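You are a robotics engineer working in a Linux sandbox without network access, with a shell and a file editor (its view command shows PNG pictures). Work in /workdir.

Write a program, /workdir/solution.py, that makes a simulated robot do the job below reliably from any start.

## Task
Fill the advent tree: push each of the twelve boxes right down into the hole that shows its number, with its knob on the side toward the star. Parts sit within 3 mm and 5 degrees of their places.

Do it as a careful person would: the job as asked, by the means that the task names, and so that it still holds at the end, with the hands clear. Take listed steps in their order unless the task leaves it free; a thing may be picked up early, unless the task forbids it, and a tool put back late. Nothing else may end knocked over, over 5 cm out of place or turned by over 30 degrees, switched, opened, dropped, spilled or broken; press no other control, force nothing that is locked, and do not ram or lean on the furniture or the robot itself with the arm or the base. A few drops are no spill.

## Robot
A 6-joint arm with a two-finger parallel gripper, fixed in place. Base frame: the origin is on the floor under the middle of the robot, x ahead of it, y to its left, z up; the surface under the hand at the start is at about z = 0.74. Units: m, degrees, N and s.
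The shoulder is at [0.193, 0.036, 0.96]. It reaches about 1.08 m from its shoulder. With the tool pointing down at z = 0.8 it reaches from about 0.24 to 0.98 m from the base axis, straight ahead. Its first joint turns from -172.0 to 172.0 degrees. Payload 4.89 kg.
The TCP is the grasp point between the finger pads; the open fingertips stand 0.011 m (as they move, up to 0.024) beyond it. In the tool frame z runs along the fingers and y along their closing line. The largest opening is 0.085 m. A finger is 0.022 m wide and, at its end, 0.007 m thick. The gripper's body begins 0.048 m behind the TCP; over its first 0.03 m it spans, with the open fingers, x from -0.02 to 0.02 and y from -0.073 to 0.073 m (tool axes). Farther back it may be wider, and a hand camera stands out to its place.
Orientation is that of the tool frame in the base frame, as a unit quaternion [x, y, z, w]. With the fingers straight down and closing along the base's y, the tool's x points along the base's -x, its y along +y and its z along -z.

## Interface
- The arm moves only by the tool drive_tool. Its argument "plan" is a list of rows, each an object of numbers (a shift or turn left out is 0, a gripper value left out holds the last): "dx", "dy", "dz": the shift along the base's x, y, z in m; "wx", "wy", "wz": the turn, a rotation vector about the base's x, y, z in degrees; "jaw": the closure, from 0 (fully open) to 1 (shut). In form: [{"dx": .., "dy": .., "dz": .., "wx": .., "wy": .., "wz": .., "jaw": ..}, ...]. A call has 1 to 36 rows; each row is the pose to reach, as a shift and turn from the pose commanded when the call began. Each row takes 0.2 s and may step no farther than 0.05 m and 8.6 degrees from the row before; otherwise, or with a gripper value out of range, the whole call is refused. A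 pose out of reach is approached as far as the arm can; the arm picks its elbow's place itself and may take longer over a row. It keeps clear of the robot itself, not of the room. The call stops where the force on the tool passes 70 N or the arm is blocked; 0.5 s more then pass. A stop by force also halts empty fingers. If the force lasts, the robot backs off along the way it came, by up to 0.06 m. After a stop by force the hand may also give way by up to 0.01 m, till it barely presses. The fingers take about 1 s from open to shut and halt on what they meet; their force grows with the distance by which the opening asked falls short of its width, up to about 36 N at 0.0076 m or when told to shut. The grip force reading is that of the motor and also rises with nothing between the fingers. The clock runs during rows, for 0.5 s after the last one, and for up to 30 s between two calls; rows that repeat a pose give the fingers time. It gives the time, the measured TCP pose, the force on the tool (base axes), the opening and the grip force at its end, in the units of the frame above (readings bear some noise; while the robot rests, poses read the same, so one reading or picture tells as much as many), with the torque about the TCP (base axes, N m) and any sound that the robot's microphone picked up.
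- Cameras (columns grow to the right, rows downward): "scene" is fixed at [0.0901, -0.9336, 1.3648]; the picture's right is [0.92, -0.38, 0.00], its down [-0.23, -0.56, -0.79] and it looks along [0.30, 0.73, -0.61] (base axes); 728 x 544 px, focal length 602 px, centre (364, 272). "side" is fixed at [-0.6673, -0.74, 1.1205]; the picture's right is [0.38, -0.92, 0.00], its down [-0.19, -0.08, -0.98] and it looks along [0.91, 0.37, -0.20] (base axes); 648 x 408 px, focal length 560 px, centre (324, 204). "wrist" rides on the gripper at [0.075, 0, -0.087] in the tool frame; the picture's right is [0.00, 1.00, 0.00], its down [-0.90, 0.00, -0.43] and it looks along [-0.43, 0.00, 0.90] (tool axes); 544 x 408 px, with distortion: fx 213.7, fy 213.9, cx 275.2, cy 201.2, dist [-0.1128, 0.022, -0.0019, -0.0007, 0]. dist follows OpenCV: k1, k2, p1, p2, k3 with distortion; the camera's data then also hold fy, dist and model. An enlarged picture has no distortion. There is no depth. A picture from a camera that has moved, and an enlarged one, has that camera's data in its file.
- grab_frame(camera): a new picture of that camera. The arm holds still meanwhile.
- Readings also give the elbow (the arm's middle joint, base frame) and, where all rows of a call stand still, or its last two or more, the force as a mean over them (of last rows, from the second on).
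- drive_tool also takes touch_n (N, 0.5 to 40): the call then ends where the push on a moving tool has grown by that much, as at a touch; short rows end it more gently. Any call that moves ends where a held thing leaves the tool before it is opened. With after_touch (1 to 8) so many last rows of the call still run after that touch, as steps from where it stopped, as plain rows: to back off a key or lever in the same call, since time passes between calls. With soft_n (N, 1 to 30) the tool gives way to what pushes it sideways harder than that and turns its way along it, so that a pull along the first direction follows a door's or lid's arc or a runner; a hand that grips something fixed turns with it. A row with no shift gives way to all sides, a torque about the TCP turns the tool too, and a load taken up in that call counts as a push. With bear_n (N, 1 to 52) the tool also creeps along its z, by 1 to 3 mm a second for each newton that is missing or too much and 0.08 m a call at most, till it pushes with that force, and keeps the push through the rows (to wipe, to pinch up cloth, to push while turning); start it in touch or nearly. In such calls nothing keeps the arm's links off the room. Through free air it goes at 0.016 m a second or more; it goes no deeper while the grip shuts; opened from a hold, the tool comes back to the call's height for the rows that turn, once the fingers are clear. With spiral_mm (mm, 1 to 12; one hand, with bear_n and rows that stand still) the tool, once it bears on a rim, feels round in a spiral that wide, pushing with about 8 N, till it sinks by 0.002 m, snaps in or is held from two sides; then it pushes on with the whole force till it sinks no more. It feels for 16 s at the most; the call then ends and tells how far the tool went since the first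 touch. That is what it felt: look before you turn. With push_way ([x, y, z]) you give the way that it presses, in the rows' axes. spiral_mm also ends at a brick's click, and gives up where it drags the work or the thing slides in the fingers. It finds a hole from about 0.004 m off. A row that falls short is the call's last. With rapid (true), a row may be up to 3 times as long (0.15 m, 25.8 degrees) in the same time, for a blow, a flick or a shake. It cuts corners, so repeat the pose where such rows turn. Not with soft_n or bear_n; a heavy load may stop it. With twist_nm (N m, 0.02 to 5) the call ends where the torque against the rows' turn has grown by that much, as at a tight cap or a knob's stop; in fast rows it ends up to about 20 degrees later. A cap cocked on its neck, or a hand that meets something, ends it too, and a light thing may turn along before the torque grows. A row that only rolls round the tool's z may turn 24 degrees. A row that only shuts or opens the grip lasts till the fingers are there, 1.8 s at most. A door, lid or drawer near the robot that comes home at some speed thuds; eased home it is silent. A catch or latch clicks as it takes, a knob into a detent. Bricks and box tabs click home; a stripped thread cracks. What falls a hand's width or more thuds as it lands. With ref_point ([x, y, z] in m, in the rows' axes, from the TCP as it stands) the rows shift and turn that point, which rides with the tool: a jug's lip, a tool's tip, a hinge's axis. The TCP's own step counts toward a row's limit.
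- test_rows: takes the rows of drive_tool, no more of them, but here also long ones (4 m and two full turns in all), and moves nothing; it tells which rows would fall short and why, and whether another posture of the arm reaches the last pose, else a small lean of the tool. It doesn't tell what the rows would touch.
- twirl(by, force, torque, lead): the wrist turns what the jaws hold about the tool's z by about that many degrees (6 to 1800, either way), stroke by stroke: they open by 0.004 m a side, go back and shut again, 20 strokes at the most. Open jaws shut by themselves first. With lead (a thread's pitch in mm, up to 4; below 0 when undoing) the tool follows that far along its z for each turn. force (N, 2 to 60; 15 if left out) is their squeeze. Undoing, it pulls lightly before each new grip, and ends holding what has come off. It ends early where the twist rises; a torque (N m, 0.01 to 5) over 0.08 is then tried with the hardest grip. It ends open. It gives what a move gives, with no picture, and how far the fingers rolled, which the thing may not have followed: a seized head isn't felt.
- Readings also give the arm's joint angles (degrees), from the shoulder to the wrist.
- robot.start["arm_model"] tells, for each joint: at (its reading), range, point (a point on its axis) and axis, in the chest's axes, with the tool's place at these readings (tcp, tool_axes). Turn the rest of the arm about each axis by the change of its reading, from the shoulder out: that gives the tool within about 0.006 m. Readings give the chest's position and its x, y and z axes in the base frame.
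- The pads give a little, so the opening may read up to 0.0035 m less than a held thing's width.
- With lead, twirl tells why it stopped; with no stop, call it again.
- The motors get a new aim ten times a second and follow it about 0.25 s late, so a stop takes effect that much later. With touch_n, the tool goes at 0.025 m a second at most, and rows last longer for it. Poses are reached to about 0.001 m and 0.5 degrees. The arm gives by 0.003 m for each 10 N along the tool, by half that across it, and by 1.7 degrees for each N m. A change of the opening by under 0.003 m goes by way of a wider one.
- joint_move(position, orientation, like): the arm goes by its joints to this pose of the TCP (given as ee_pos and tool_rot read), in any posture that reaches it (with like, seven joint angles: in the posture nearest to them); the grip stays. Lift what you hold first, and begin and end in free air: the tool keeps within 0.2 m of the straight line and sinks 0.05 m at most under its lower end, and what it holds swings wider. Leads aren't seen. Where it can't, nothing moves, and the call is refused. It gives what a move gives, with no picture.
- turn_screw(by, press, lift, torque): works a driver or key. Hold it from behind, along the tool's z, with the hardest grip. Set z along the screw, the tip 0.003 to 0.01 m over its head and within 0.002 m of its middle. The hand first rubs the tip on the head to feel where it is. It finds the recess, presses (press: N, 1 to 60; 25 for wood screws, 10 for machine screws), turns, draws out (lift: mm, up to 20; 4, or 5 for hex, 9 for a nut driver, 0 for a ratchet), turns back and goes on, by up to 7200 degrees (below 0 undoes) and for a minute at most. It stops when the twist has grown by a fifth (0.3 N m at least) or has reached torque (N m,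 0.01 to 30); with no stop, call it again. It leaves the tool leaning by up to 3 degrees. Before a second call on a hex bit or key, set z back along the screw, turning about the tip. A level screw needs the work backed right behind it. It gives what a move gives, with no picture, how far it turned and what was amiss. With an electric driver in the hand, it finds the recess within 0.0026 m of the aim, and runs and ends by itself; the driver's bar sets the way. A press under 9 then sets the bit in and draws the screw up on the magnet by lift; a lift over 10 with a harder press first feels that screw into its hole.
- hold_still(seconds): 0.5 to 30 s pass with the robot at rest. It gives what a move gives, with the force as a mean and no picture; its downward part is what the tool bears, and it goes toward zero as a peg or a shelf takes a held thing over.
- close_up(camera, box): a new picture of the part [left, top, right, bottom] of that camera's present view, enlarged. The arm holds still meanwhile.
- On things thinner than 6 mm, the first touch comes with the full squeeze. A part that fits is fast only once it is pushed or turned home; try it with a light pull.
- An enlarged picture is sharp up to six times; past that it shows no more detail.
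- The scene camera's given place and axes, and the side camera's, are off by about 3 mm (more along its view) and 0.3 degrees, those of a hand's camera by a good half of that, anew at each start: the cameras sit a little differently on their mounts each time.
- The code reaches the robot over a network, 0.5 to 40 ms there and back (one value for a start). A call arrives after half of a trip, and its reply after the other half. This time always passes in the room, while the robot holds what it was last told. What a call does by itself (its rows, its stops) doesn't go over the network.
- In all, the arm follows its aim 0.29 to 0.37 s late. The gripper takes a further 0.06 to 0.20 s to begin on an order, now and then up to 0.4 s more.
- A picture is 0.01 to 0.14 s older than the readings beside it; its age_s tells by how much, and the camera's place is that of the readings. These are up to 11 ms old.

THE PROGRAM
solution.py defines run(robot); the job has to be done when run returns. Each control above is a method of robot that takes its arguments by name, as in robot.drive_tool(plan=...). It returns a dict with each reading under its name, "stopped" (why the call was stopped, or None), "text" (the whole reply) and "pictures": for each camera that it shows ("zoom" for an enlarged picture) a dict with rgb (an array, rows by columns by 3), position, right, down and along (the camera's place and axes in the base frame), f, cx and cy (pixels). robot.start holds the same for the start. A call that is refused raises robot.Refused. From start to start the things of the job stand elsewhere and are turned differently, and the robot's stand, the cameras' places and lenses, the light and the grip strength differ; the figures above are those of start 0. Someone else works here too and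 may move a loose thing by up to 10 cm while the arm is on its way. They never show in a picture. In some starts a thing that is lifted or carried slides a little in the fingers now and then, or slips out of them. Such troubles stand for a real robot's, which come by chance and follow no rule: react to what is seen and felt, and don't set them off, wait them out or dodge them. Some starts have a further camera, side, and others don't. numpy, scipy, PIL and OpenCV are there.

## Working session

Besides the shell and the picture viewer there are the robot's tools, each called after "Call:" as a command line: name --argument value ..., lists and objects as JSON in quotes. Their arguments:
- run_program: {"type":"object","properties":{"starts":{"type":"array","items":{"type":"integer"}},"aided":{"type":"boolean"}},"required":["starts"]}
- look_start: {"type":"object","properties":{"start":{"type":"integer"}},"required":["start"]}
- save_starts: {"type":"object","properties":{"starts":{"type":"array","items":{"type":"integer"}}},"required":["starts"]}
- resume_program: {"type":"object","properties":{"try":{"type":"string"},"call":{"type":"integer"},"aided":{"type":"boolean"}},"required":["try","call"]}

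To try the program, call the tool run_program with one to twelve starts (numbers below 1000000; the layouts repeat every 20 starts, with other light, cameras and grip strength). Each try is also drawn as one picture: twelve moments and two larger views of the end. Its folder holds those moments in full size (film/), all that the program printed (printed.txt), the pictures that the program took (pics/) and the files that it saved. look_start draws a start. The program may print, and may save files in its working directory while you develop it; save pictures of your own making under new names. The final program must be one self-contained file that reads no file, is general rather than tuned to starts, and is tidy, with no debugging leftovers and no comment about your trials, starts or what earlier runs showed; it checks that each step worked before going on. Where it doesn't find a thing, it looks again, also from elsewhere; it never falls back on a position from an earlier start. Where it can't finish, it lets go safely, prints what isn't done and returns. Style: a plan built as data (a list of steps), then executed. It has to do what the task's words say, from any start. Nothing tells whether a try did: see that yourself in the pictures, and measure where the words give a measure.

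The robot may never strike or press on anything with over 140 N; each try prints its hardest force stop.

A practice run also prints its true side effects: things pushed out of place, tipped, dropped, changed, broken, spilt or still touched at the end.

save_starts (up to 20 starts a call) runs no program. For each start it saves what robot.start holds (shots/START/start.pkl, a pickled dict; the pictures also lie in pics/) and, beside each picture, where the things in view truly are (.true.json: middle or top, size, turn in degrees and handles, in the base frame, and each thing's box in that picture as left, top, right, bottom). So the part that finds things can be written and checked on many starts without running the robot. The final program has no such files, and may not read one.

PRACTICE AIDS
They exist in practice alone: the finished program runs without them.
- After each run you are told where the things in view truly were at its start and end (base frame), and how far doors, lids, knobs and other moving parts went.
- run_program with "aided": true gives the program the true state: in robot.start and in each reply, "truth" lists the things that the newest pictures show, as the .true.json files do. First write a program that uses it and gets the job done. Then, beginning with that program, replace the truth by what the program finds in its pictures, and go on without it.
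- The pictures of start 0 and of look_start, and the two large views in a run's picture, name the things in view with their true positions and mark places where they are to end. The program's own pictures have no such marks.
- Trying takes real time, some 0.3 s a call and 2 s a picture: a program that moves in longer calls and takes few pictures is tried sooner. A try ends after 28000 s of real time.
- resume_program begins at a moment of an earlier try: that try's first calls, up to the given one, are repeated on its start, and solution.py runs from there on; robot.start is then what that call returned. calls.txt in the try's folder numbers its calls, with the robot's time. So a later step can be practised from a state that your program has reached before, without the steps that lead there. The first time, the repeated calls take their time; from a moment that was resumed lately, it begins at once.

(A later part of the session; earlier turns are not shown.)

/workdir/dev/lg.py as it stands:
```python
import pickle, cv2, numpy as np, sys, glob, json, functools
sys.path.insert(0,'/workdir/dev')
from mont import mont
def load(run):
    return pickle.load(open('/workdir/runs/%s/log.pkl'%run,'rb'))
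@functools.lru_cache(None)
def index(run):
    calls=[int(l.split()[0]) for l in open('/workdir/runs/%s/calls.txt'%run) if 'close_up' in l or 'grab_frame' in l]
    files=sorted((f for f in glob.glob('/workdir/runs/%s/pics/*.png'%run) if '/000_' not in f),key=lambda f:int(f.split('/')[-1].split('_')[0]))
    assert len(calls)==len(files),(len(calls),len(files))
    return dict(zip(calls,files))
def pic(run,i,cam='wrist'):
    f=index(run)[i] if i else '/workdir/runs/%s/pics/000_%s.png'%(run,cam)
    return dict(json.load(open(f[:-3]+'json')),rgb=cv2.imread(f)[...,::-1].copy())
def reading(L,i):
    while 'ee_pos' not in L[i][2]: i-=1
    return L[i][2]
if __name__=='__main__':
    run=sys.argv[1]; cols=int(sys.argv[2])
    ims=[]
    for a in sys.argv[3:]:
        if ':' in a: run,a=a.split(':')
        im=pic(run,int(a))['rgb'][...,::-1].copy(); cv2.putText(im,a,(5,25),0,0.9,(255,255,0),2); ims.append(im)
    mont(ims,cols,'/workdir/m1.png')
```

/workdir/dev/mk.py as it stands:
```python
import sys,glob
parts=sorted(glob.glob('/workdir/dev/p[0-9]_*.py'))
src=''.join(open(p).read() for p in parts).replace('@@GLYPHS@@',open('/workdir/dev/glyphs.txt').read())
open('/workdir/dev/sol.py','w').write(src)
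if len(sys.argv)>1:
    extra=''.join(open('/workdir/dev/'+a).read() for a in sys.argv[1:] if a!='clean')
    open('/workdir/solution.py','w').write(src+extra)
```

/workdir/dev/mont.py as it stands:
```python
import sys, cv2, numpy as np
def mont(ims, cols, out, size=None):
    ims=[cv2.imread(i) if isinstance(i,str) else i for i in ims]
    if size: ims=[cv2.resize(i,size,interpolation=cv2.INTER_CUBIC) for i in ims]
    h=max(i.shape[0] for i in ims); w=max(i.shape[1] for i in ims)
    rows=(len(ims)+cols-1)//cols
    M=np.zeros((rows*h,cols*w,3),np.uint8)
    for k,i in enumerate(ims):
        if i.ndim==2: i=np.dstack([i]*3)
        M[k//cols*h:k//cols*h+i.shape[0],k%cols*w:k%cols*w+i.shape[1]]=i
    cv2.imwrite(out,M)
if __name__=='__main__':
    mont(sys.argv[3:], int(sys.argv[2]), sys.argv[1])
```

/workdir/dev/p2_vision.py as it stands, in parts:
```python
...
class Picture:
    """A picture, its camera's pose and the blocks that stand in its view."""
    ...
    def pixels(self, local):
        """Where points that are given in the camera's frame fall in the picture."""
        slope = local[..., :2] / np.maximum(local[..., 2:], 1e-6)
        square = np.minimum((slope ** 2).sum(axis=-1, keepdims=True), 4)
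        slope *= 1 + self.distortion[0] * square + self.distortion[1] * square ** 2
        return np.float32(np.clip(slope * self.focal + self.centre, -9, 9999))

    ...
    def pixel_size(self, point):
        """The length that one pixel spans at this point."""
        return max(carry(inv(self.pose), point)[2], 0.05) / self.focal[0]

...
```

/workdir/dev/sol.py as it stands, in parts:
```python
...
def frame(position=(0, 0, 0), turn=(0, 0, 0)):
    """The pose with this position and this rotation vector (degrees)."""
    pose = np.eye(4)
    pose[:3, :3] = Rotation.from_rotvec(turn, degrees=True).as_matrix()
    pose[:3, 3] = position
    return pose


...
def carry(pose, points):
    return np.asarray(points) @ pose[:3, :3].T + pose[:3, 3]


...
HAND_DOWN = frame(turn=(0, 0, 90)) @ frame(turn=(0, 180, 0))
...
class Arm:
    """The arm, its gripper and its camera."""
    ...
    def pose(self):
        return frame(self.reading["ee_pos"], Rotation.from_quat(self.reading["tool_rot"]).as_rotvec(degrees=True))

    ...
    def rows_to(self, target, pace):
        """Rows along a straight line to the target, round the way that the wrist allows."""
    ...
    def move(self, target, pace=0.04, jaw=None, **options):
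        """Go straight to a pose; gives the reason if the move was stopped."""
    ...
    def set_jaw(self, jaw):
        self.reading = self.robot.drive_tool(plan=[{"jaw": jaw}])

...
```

View /workdir/runs/008_start5/film.png

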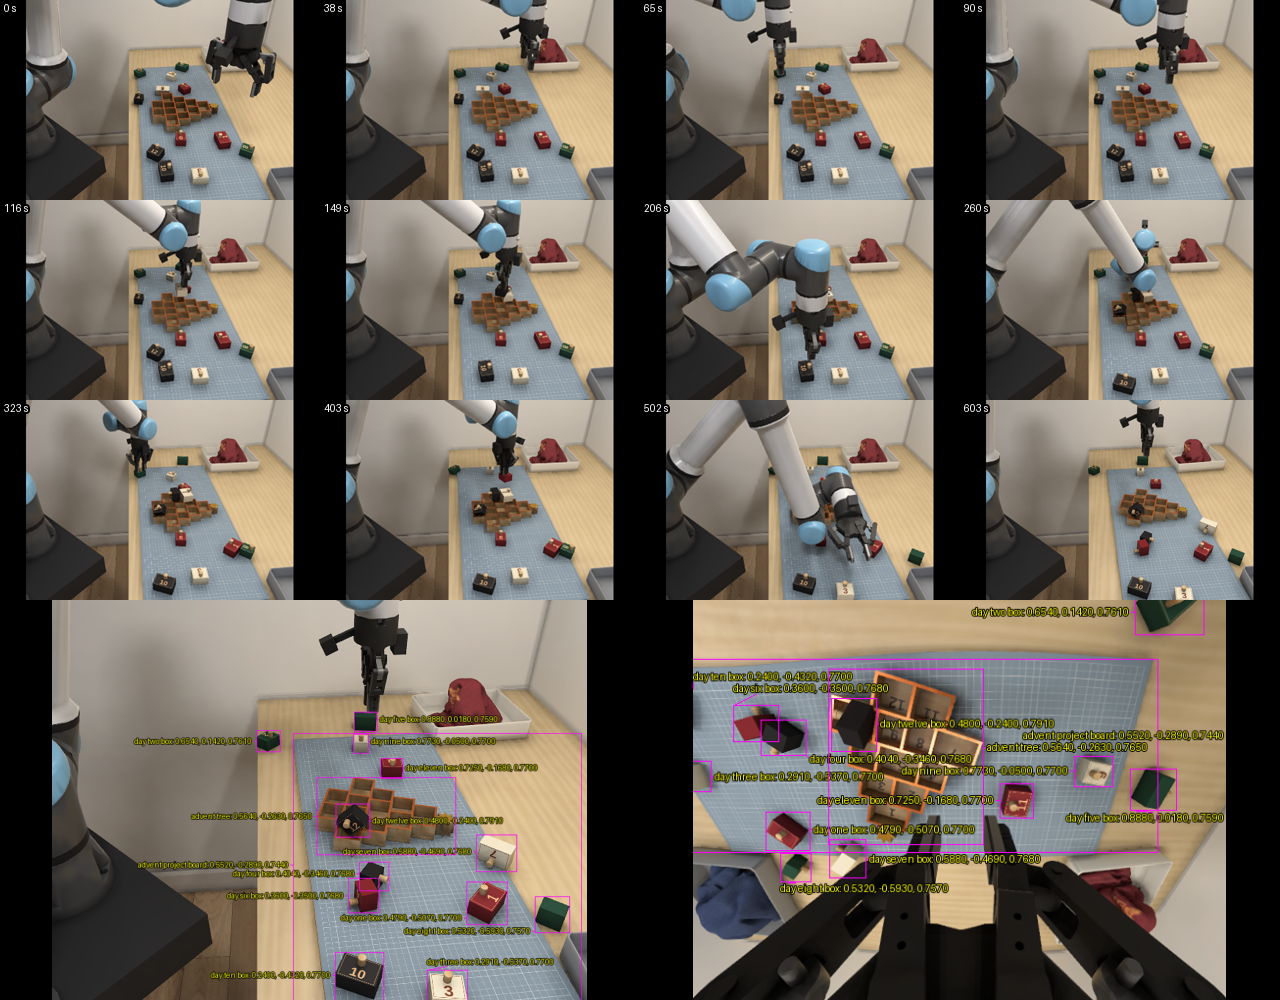

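```bash
cd /workdir; cat >> dev/lg.py <<'EOF'
EOF
sed -i 's|mont(ims,cols,./workdir/m1.png.)|mont(ims,cols,"/workdir/m1.png",size=None if cols<4 else (400,330))|' dev/lg.py; python3 dev/lg.py 008_start2 5 166 168 170 173 175 008_start5:109 111 113 115 118 008_start6:243 245 247 250 252 008_start8:229 231 233 235 238
```

```text
(no output)
```

View /workdir/m1.png

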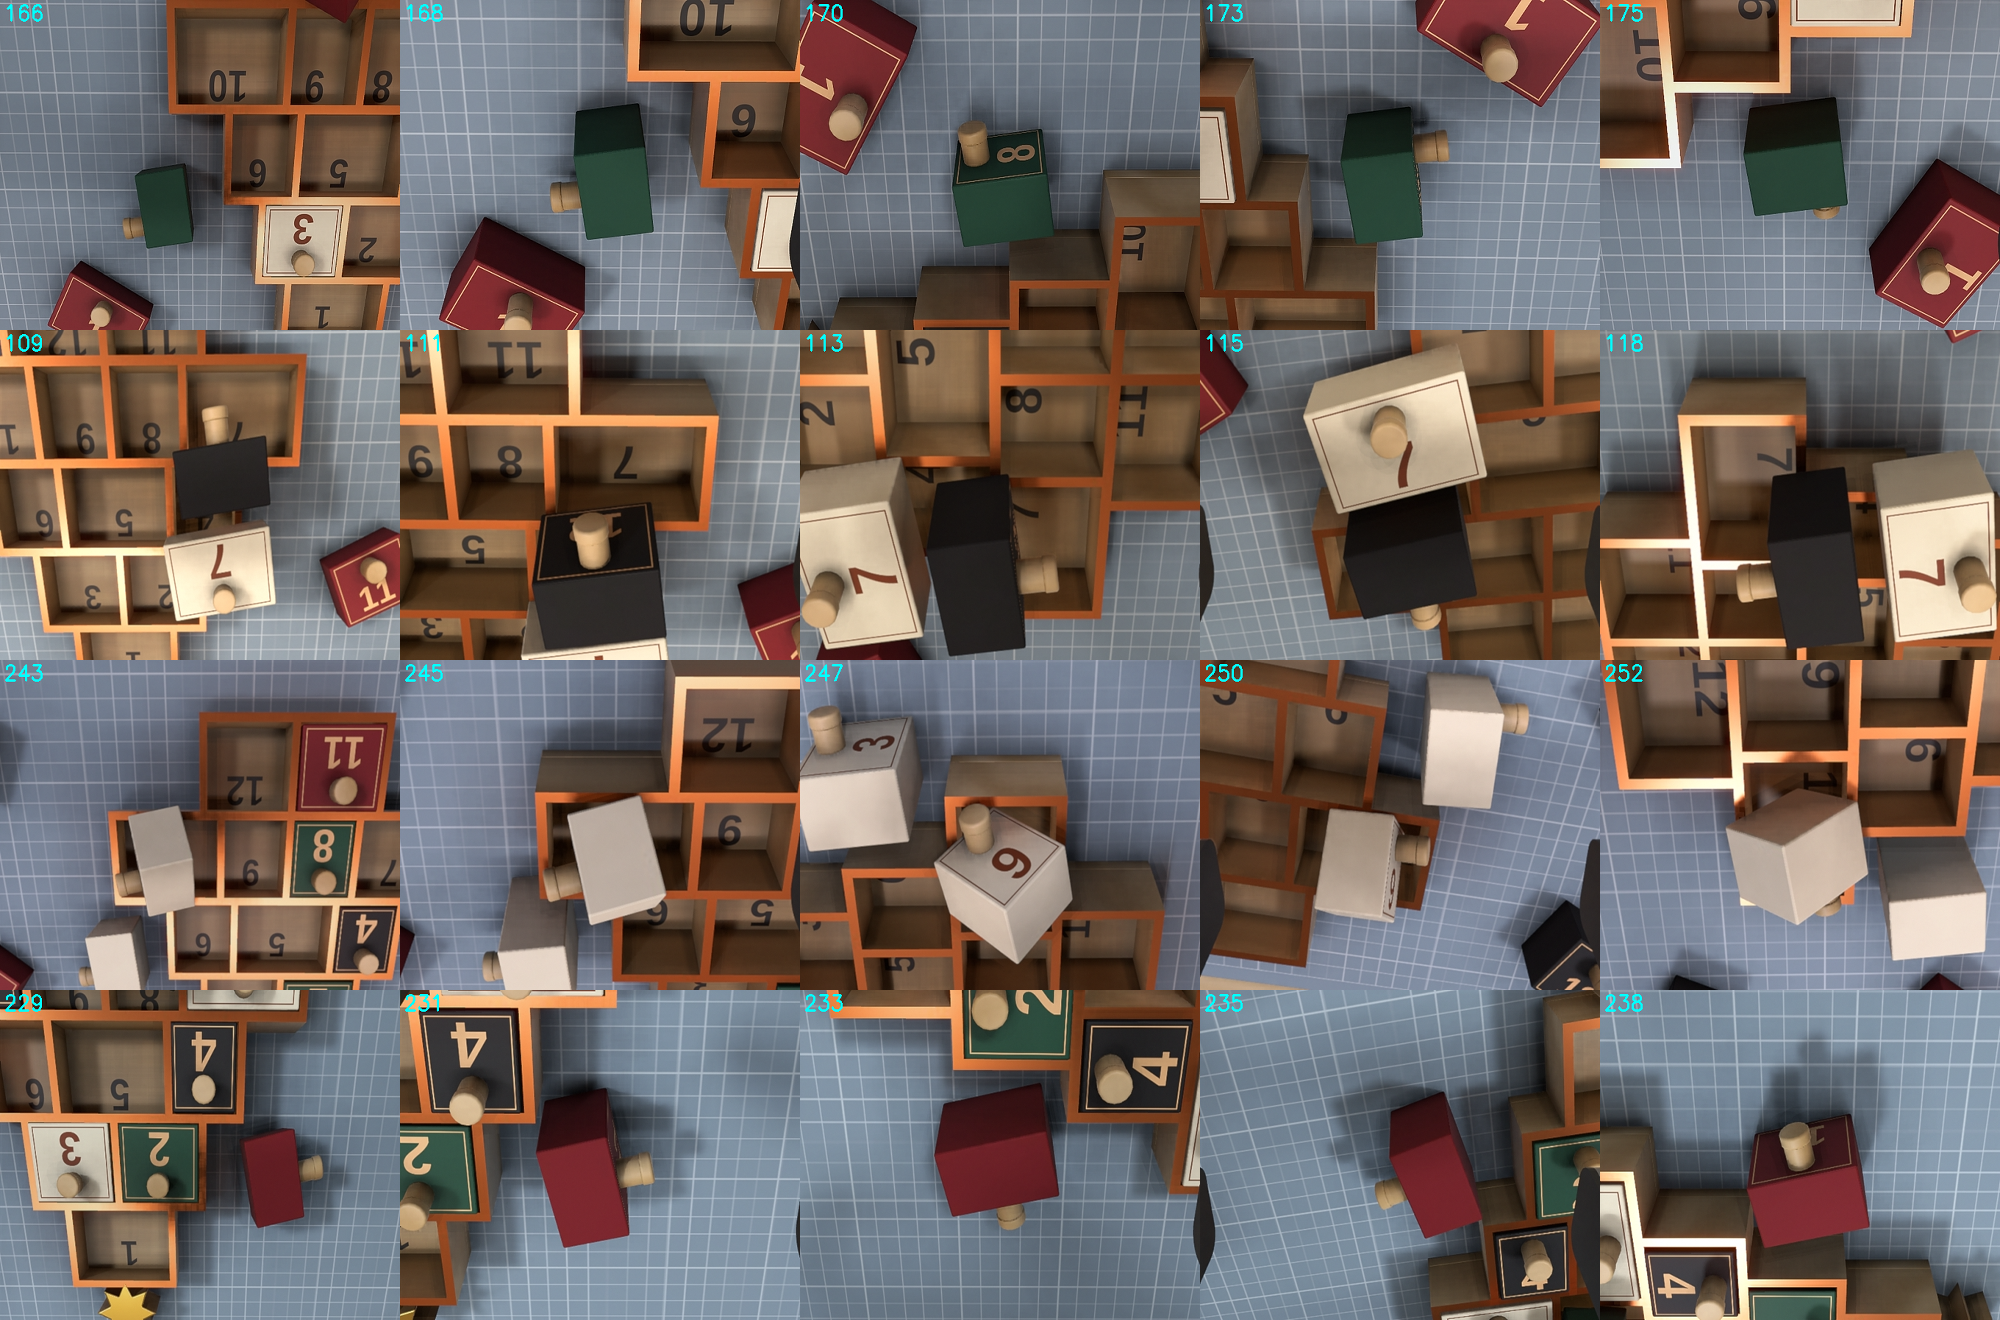

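```bash
cd /workdir; cat > dev/x2.py <<'EOF'


def run(robot):
    arm = Arm(robot)
    scene = Picture(robot.start['pictures']['scene'])
    eye = scene.eye
    print('eye', eye)
    p = np.array([0.33, -0.62, 1.15])
    to = (eye - p)[:2]
    base = np.degrees(np.arctan2(-to[0], to[1]))
    def shot(half=(0.06, 0.06), dz=0.0):
        c = scene.pixels(carry(inv(scene.pose), (arm.pose @ frame((0, 0, dz)))[:3, 3]))
        r = np.array(half) / scene.pixel_size(arm.pose[:3, 3])
        box = [int(v) for v in np.clip([*(c - r), *(c + r)], 0, [728, 544, 728, 544])]
        robot.close_up(camera='scene', box=box)
    view = (p - eye) / norm(p - eye)
    pitch = np.degrees(np.arcsin(-view[2]))
    for turn in (0, 90):
        tool = frame(p, (0, 0, base)) @ frame(turn=(pitch, 0, 0)) @ frame(turn=(0, 0, turn)) @ HAND_DOWN
        print(robot.test_rows(plan=arm.rows_to(tool, 1)[-1:]))
        print(arm.move(tool), arm.reading['joint angles'])
        for jaw in ((0, 0.2, 0.45, 0.68, 0.87) if turn == 0 else (0.45,)):
            arm.set_jaw(jaw); print(jaw, arm.gap)
            shot((0.08, 0.06), -0.02)
        shot((0.16, 0.16), -0.11)
    print(robot.test_rows(plan=[dict(dz=0.01)]))
    r = robot.drive_tool(plan=[dict(dx=0.03*i, dy=-0.03*i) for i in range(1, 20)]); print(r['stopped'], r['text'])
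EOF
cd dev; python3 mk.py x2.py trace.py; python3 - <<'EOF'
import pickle
for i in range(10):
    s=pickle.load(open(f'/workdir/shots/{i}/start.pkl','rb')); print(i,s['chest position'],s['chest axes'],s['arm_model']['point'][0],s['ee_pos'],s['pictures']['scene']['position'])
EOF
```

```text
0 [-0.0001, 0.0001, 0.9598] [[1.0, 0.0, 0.0], [0.0, 1.0, 0.0], [0.0, 0.0, 1.0]] [0.06, 0.0, 0.0] [0.3103, -0.4063, 0.9935] [ 0.0901 -0.9336  1.3648]
1 [-0.0001, 0.0, 0.9603] [[1.0, 0.0, 0.0], [0.0, 1.0, 0.0], [0.0, 0.0, 1.0]] [0.06, 0.0, 0.0] [0.5354, -0.2745, 0.9931] [-0.3034 -0.555   1.4129]
2 [0.0001, -0.0, 0.9597] [[1.0, 0.0, 0.0], [0.0, 1.0, 0.0], [0.0, 0.0, 1.0]] [0.06, 0.0, 0.0] [0.2499, -0.4609, 1.0598] [ 1.0758 -0.3833  1.6086]
3 [0.0001, -0.0, 0.9599] [[1.0, -0.0002, 0.0], [0.0002, 1.0, 0.0], [0.0, 0.0, 1.0]] [0.06, 0.0, 0.0] [0.4321, -0.1414, 1.0699] [-0.2865 -0.8128  1.8429]
4 [0.0, 0.0001, 0.9601] [[1.0, 0.0, 0.0], [0.0, 1.0, 0.0], [0.0, 0.0, 1.0]] [0.06, 0.0, 0.0] [0.6116, -0.0733, 1.0078] [ 0.0236 -0.8673  1.4617]
5 [0.0001, 0.0, 0.9599] [[1.0, 0.0, 0.0], [0.0, 1.0, 0.0], [0.0, 0.0, 1.0]] [0.06, 0.0, 0.0] [0.3608, -0.4835, 1.0541] [-0.137  -0.6716  1.3611]
6 [0.0, -0.0, 0.9601] [[1.0, 0.0004, 0.0], [-0.0004, 1.0, 0.0], [0.0, 0.0, 1.0]] [0.06, 0.0, 0.0] [0.566, 0.0363, 1.0549] [ 0.7283 -0.6116  1.3894]
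7 [-0.0001, 0.0, 0.9598] [[1.0, 0.0, 0.0], [0.0, 1.0, 0.0], [0.0, 0.0, 1.0]] [0.06, 0.0, 0.0] [0.341, -0.5381, 1.0303] [0.4658 0.1769 1.5469]
8 [-0.0001, 0.0, 0.9598] [[1.0, 0.0, 0.0], [0.0, 1.0, 0.0], [0.0, 0.0, 1.0]] [0.06, 0.0, 0.0] [0.5587, 0.0453, 0.9967] [ 0.0016 -0.8976  1.3813]
9 [0.0, 0.0001, 0.9602] [[1.0, 0.0, 0.0], [0.0, 1.0, 0.0], [0.0, 0.0, 1.0]] [0.06, 0.0, 0.0] [0.3241, -0.4437, 1.0064] [ 0.6521 -0.8447  1.6124]
```

Call:
run_program --starts '[0]' --aided true

```text
start 0: the program ran to its end; ended at 20 s after 20 calls; force stops 0; side effects: none; picture: runs/009_start0/film.png
truly, at the start (base frame, m): day one box middle [0.497, -0.51, 0.77], turned -60.0 degrees; day two box middle [0.684, 0.012, 0.77], turned 102.0 degrees; day three box middle [0.282, -0.51, 0.77], turned -154.0 degrees; day four box middle [0.578, -0.049, 0.77], turned 51.0 degrees; day five box middle [0.841, -0.184, 0.77], turned -56.0 degrees; day six box middle [0.435, -0.424, 0.77], turned 147.0 degrees; day seven box middle [0.72, -0.175, 0.77], turned 104.0 degrees; day eight box middle [0.342, -0.605, 0.77], turned -18.0 degrees; day nine box middle [0.759, -0.098, 0.77], turned -1.0 degrees; day ten box middle [0.281, -0.327, 0.77], turned 152.0 degrees; day eleven box middle [0.794, -0.285, 0.77], turned 151.0 degrees; day twelve box middle [0.388, -0.37, 0.77], turned -113.0 degrees; advent tree middle [0.536, -0.316, 0.765], turned -135.0 degrees; advent project board middle [0.53, -0.311, 0.744], turned -135.0 degrees
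truly, at the end (base frame, m): day one box middle [0.497, -0.51, 0.77], turned -60.0 degrees; day two box middle [0.684, 0.012, 0.77], turned 102.0 degrees; day three box middle [0.282, -0.51, 0.77], turned -154.0 degrees; day four box middle [0.578, -0.049, 0.77], turned 51.0 degrees; day five box middle [0.841, -0.184, 0.77], turned -56.0 degrees; day six box middle [0.435, -0.424, 0.77], turned 147.0 degrees; day seven box middle [0.72, -0.175, 0.77], turned 104.0 degrees; day eight box middle [0.342, -0.605, 0.77], turned -18.0 degrees; day nine box middle [0.759, -0.098, 0.77], turned -1.0 degrees; day ten box middle [0.281, -0.327, 0.77], turned 152.0 degrees; day eleven box middle [0.794, -0.285, 0.77], turned 151.0 degrees; day twelve box middle [0.388, -0.37, 0.77], turned -113.0 degrees; blue t-shirt middle [0.459, -0.826, 0.778]; grey shirt tray middle [0.453, -0.827, 0.765], turned -135.0 degrees
x', 'centre': [0.497, -0.51, 0.77], 'size': [0.056, 0.038, 0.042], 'yaw': -60.0, 'tilt': 0, 'foot_top_z': [0.749, 0.791]}, {'name': 'day two box', 'centre': [0.684, 0.012, 0.77], 'size': [0.044, 0.038, 0.042], 'yaw': 102.0, 'tilt': 0, 'foot_top_z': [0.749, 0.791]}, {'name': 'day three box', 'centre': [0.282, -0.51, 0.77], 'size': [0.044, 0.038, 0.042], 'yaw': -154.0, 'tilt': 0, 'foot_top_z': [0.749, 0.791]}, {'name': 'day four box', 'centre': [0.578, -0.049, 0.77], 'size': [0.034, 0.038, 0.042], 'yaw': 51.0, 'tilt': 0, 'foot_top_z': [0.749, 0.791]}, {'name': 'day five box', 'centre': [0.841, -0.184, 0.77], 'size': [0.056, 0.038, 0.042], 'yaw': -56.0, 'tilt': 0, 'foot_top_z': [0.749, 0.791]}, {'name': 'day six box', 'centre': [0.435, -0.424, 0.77], 'size': [0.034, 0.038, 0.042], 'yaw': 147.0, 'tilt': 0, 'foot_top_z': [0.749, 0.791]}, {'name': 'day seven box', 'centre':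 [0.72, -0.175, 0.77], 'size': [0.056, 0.038, 0.042], 'yaw': 104.0, 'tilt': 0, 'foot_top_z': [0.749, 0.791]}, {'name': 'day eight box', 'centre': [0.342, -0.605, 0.77], 'size': [0.034, 0.038, 0.042], 'yaw': -18.0, 'tilt': 0, 'foot_top_z': [0.749, 0.791]}, {'name': 'day nine box', 'centre': [0.759, -0.098, 0.77], 'size': [0.034, 0.038, 0.042], 'yaw': -1.0, 'tilt': 0, 'foot_top_z': [0.749, 0.791]}, {'name': 'day ten box', 'centre': [0.281, -0.327, 0.77], 'size': [0.056, 0.038, 0.042], 'yaw': 152.0, 'tilt': 0, 'foot_top_z': [0.749, 0.791]}, {'name': 'day eleven box', 'centre': [0.794, -0.285, 0.77], 'size': [0.044, 0.038, 0.042], 'yaw': 151.0, 'tilt': 0, 'foot_top_z': [0.749, 0.791]}, {'name': 'day twelve box', 'centre': [0.388, -0.37, 0.77], 'size': [0.044, 0.038, 0.042], 'yaw': -113.0, 'tilt': 0, 'foot_top_z': [0.749, 0.791]}, {'name': 'blue t-shirt', 'centre': [0.459, -0.826, 0.778], 'corners': [[0.367, -0.763, 0.745], [0.377, -0.878, 0.746], [0.562, -0.866, 0.752], [0.525, -0.767, 0.768]], 'top_z': 0.857}], 'pictures': {}}
None t: 19.7
ee_pos: [0.4782, -0.7675, 1.1492]
tool_rot: [0.31, 0.918, -0.234, -0.076]
force: [0.7, 0.0, -0.2]
torque: [-0.02, 0.01, -0.03]
finger_gap: 0.0471
grip_force: 0.1
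joint angles: [-63.5, 61.6, 0.0, 1.8, 77.2, 115.1, -29.3]
elbow: [0.2317, -0.3294, 1.1636]
out of reach, approached as far as the arm can: row 5 (row 5: joint 3 at its end (1 is at the shoulder); short by 0.004 m and 0.0 degrees)
joints allow a turn about the tool's z of: [200.0, -140.0]
chest position: [-0.0001, 0.0001, 0.9598]
chest axes: [[1.0, 0.0, 0.0], [0.0, 1.0, 0.0], [0.0, 0.0, 1.0]]
real 19 s
```

```bash
cd /workdir; cut -c1-260 runs/009_start0/printed.txt | head -24; python3 - <<'EOF'
import sys; sys.path.insert(0,'dev')
from lg import *
from sol import *
L,E=load('009_start0')
print([k for k in L[-1][2]])
ims=[]
for c in index('009_start0'):
    d=pic('009_start0',c); P=Picture(d); r=reading(L,c)
    T=frame(r['ee_pos'],Rotation.from_quat(r['tool_rot']).as_rotvec(degrees=True))
    im=np.ascontiguousarray(d['rgb'][...,::-1])
    side=len(ims)>=6
    big=len(ims) in (5,7)
    st=0.02 if big else 0.01
    for a in np.arange(-0.12,0.121,st):
        for z in np.arange(-0.26,0.031,st):
            q=P.pixels(carry(inv(P.pose)@T,np.array([a,0,z] if side else [0,a,z])))
            cv2.circle(im,(int(q[0]),int(q[1])),3 if abs(a)<1e-6 and abs(z)<1e-6 else 1,(0,255,255),-1)
    cv2.putText(im,'%.1f'%(r['finger_gap']*1000),(5,25),0,0.9,(255,255,0),2)
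    ims.append(im)
mont([ims[i] for i in (1,2,3,6,5,7)],3,'m1.png')
EOF
```

```text
eye [ 0.09 -0.93  1.36]
{'stopped': None, 'text': 'every row is in reach', 'every row is in reach': '', 'truth': [{'name': 'day one box', 'centre': [0.497, -0.51, 0.77], 'size': [0.056, 0.038, 0.042], 'yaw': -60.0, 'tilt': 0, 'foot_top_z': [0.749, 0.791]}, {'name': 'day two box', 'ce
None [-69.6, 17.4, 0.0, 77.2, 110.7, 113.9, 54.3]
0 0.0851
0.2 0.0687
0.45 0.0474
0.68 0.0271
0.87 0.0109
{'stopped': None, 'text': 'every row is in reach', 'every row is in reach': '', 'truth': [{'name': 'day one box', 'centre': [0.497, -0.51, 0.77], 'size': [0.056, 0.038, 0.042], 'yaw': -60.0, 'tilt': 0, 'foot_top_z': [0.749, 0.791]}, {'name': 'day two box', 'ce
None [-69.5, 17.4, 0.0, 77.0, 110.7, 113.6, -35.6]
0.45 0.0471
{'stopped': None, 'text': 'every row is in reach', 'every row is in reach': '', 'truth': [{'name': 'day one box', 'centre': [0.497, -0.51, 0.77], 'size': [0.056, 0.038, 0.042], 'yaw': -60.0, 'tilt': 0, 'foot_top_z': [0.749, 0.791]}, {'name': 'day two box', 'ce
None t: 19.7
ee_pos: [0.4782, -0.7675, 1.1492]
tool_rot: [0.31, 0.918, -0.234, -0.076]
force: [0.7, 0.0, -0.2]
torque: [-0.02, 0.01, -0.03]
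finger_gap: 0.0471
grip_force: 0.1
joint angles: [-63.5, 61.6, 0.0, 1.8, 77.2, 115.1, -29.3]
elbow: [0.2317, -0.3294, 1.1636]
out of reach, approached as far as the arm can: row 5 (row 5: joint 3 at its end (1 is at the shoulder); short by 0.004 m and 0.0 degrees)
joints allow a turn about the tool's z of: [200.0, -140.0]
chest position: [-0.0001, 0.0001, 0.9598]
['stopped', 'text', 't', 'ee_pos', 'tool_rot', 'force', 'torque', 'finger_gap', 'grip_force', 'joint angles', 'elbow', 'out of reach, approached as far as the arm can', "joints allow a turn about the tool's z of", 'chest position', 'chest axes', 'truth', 'pictures']
```

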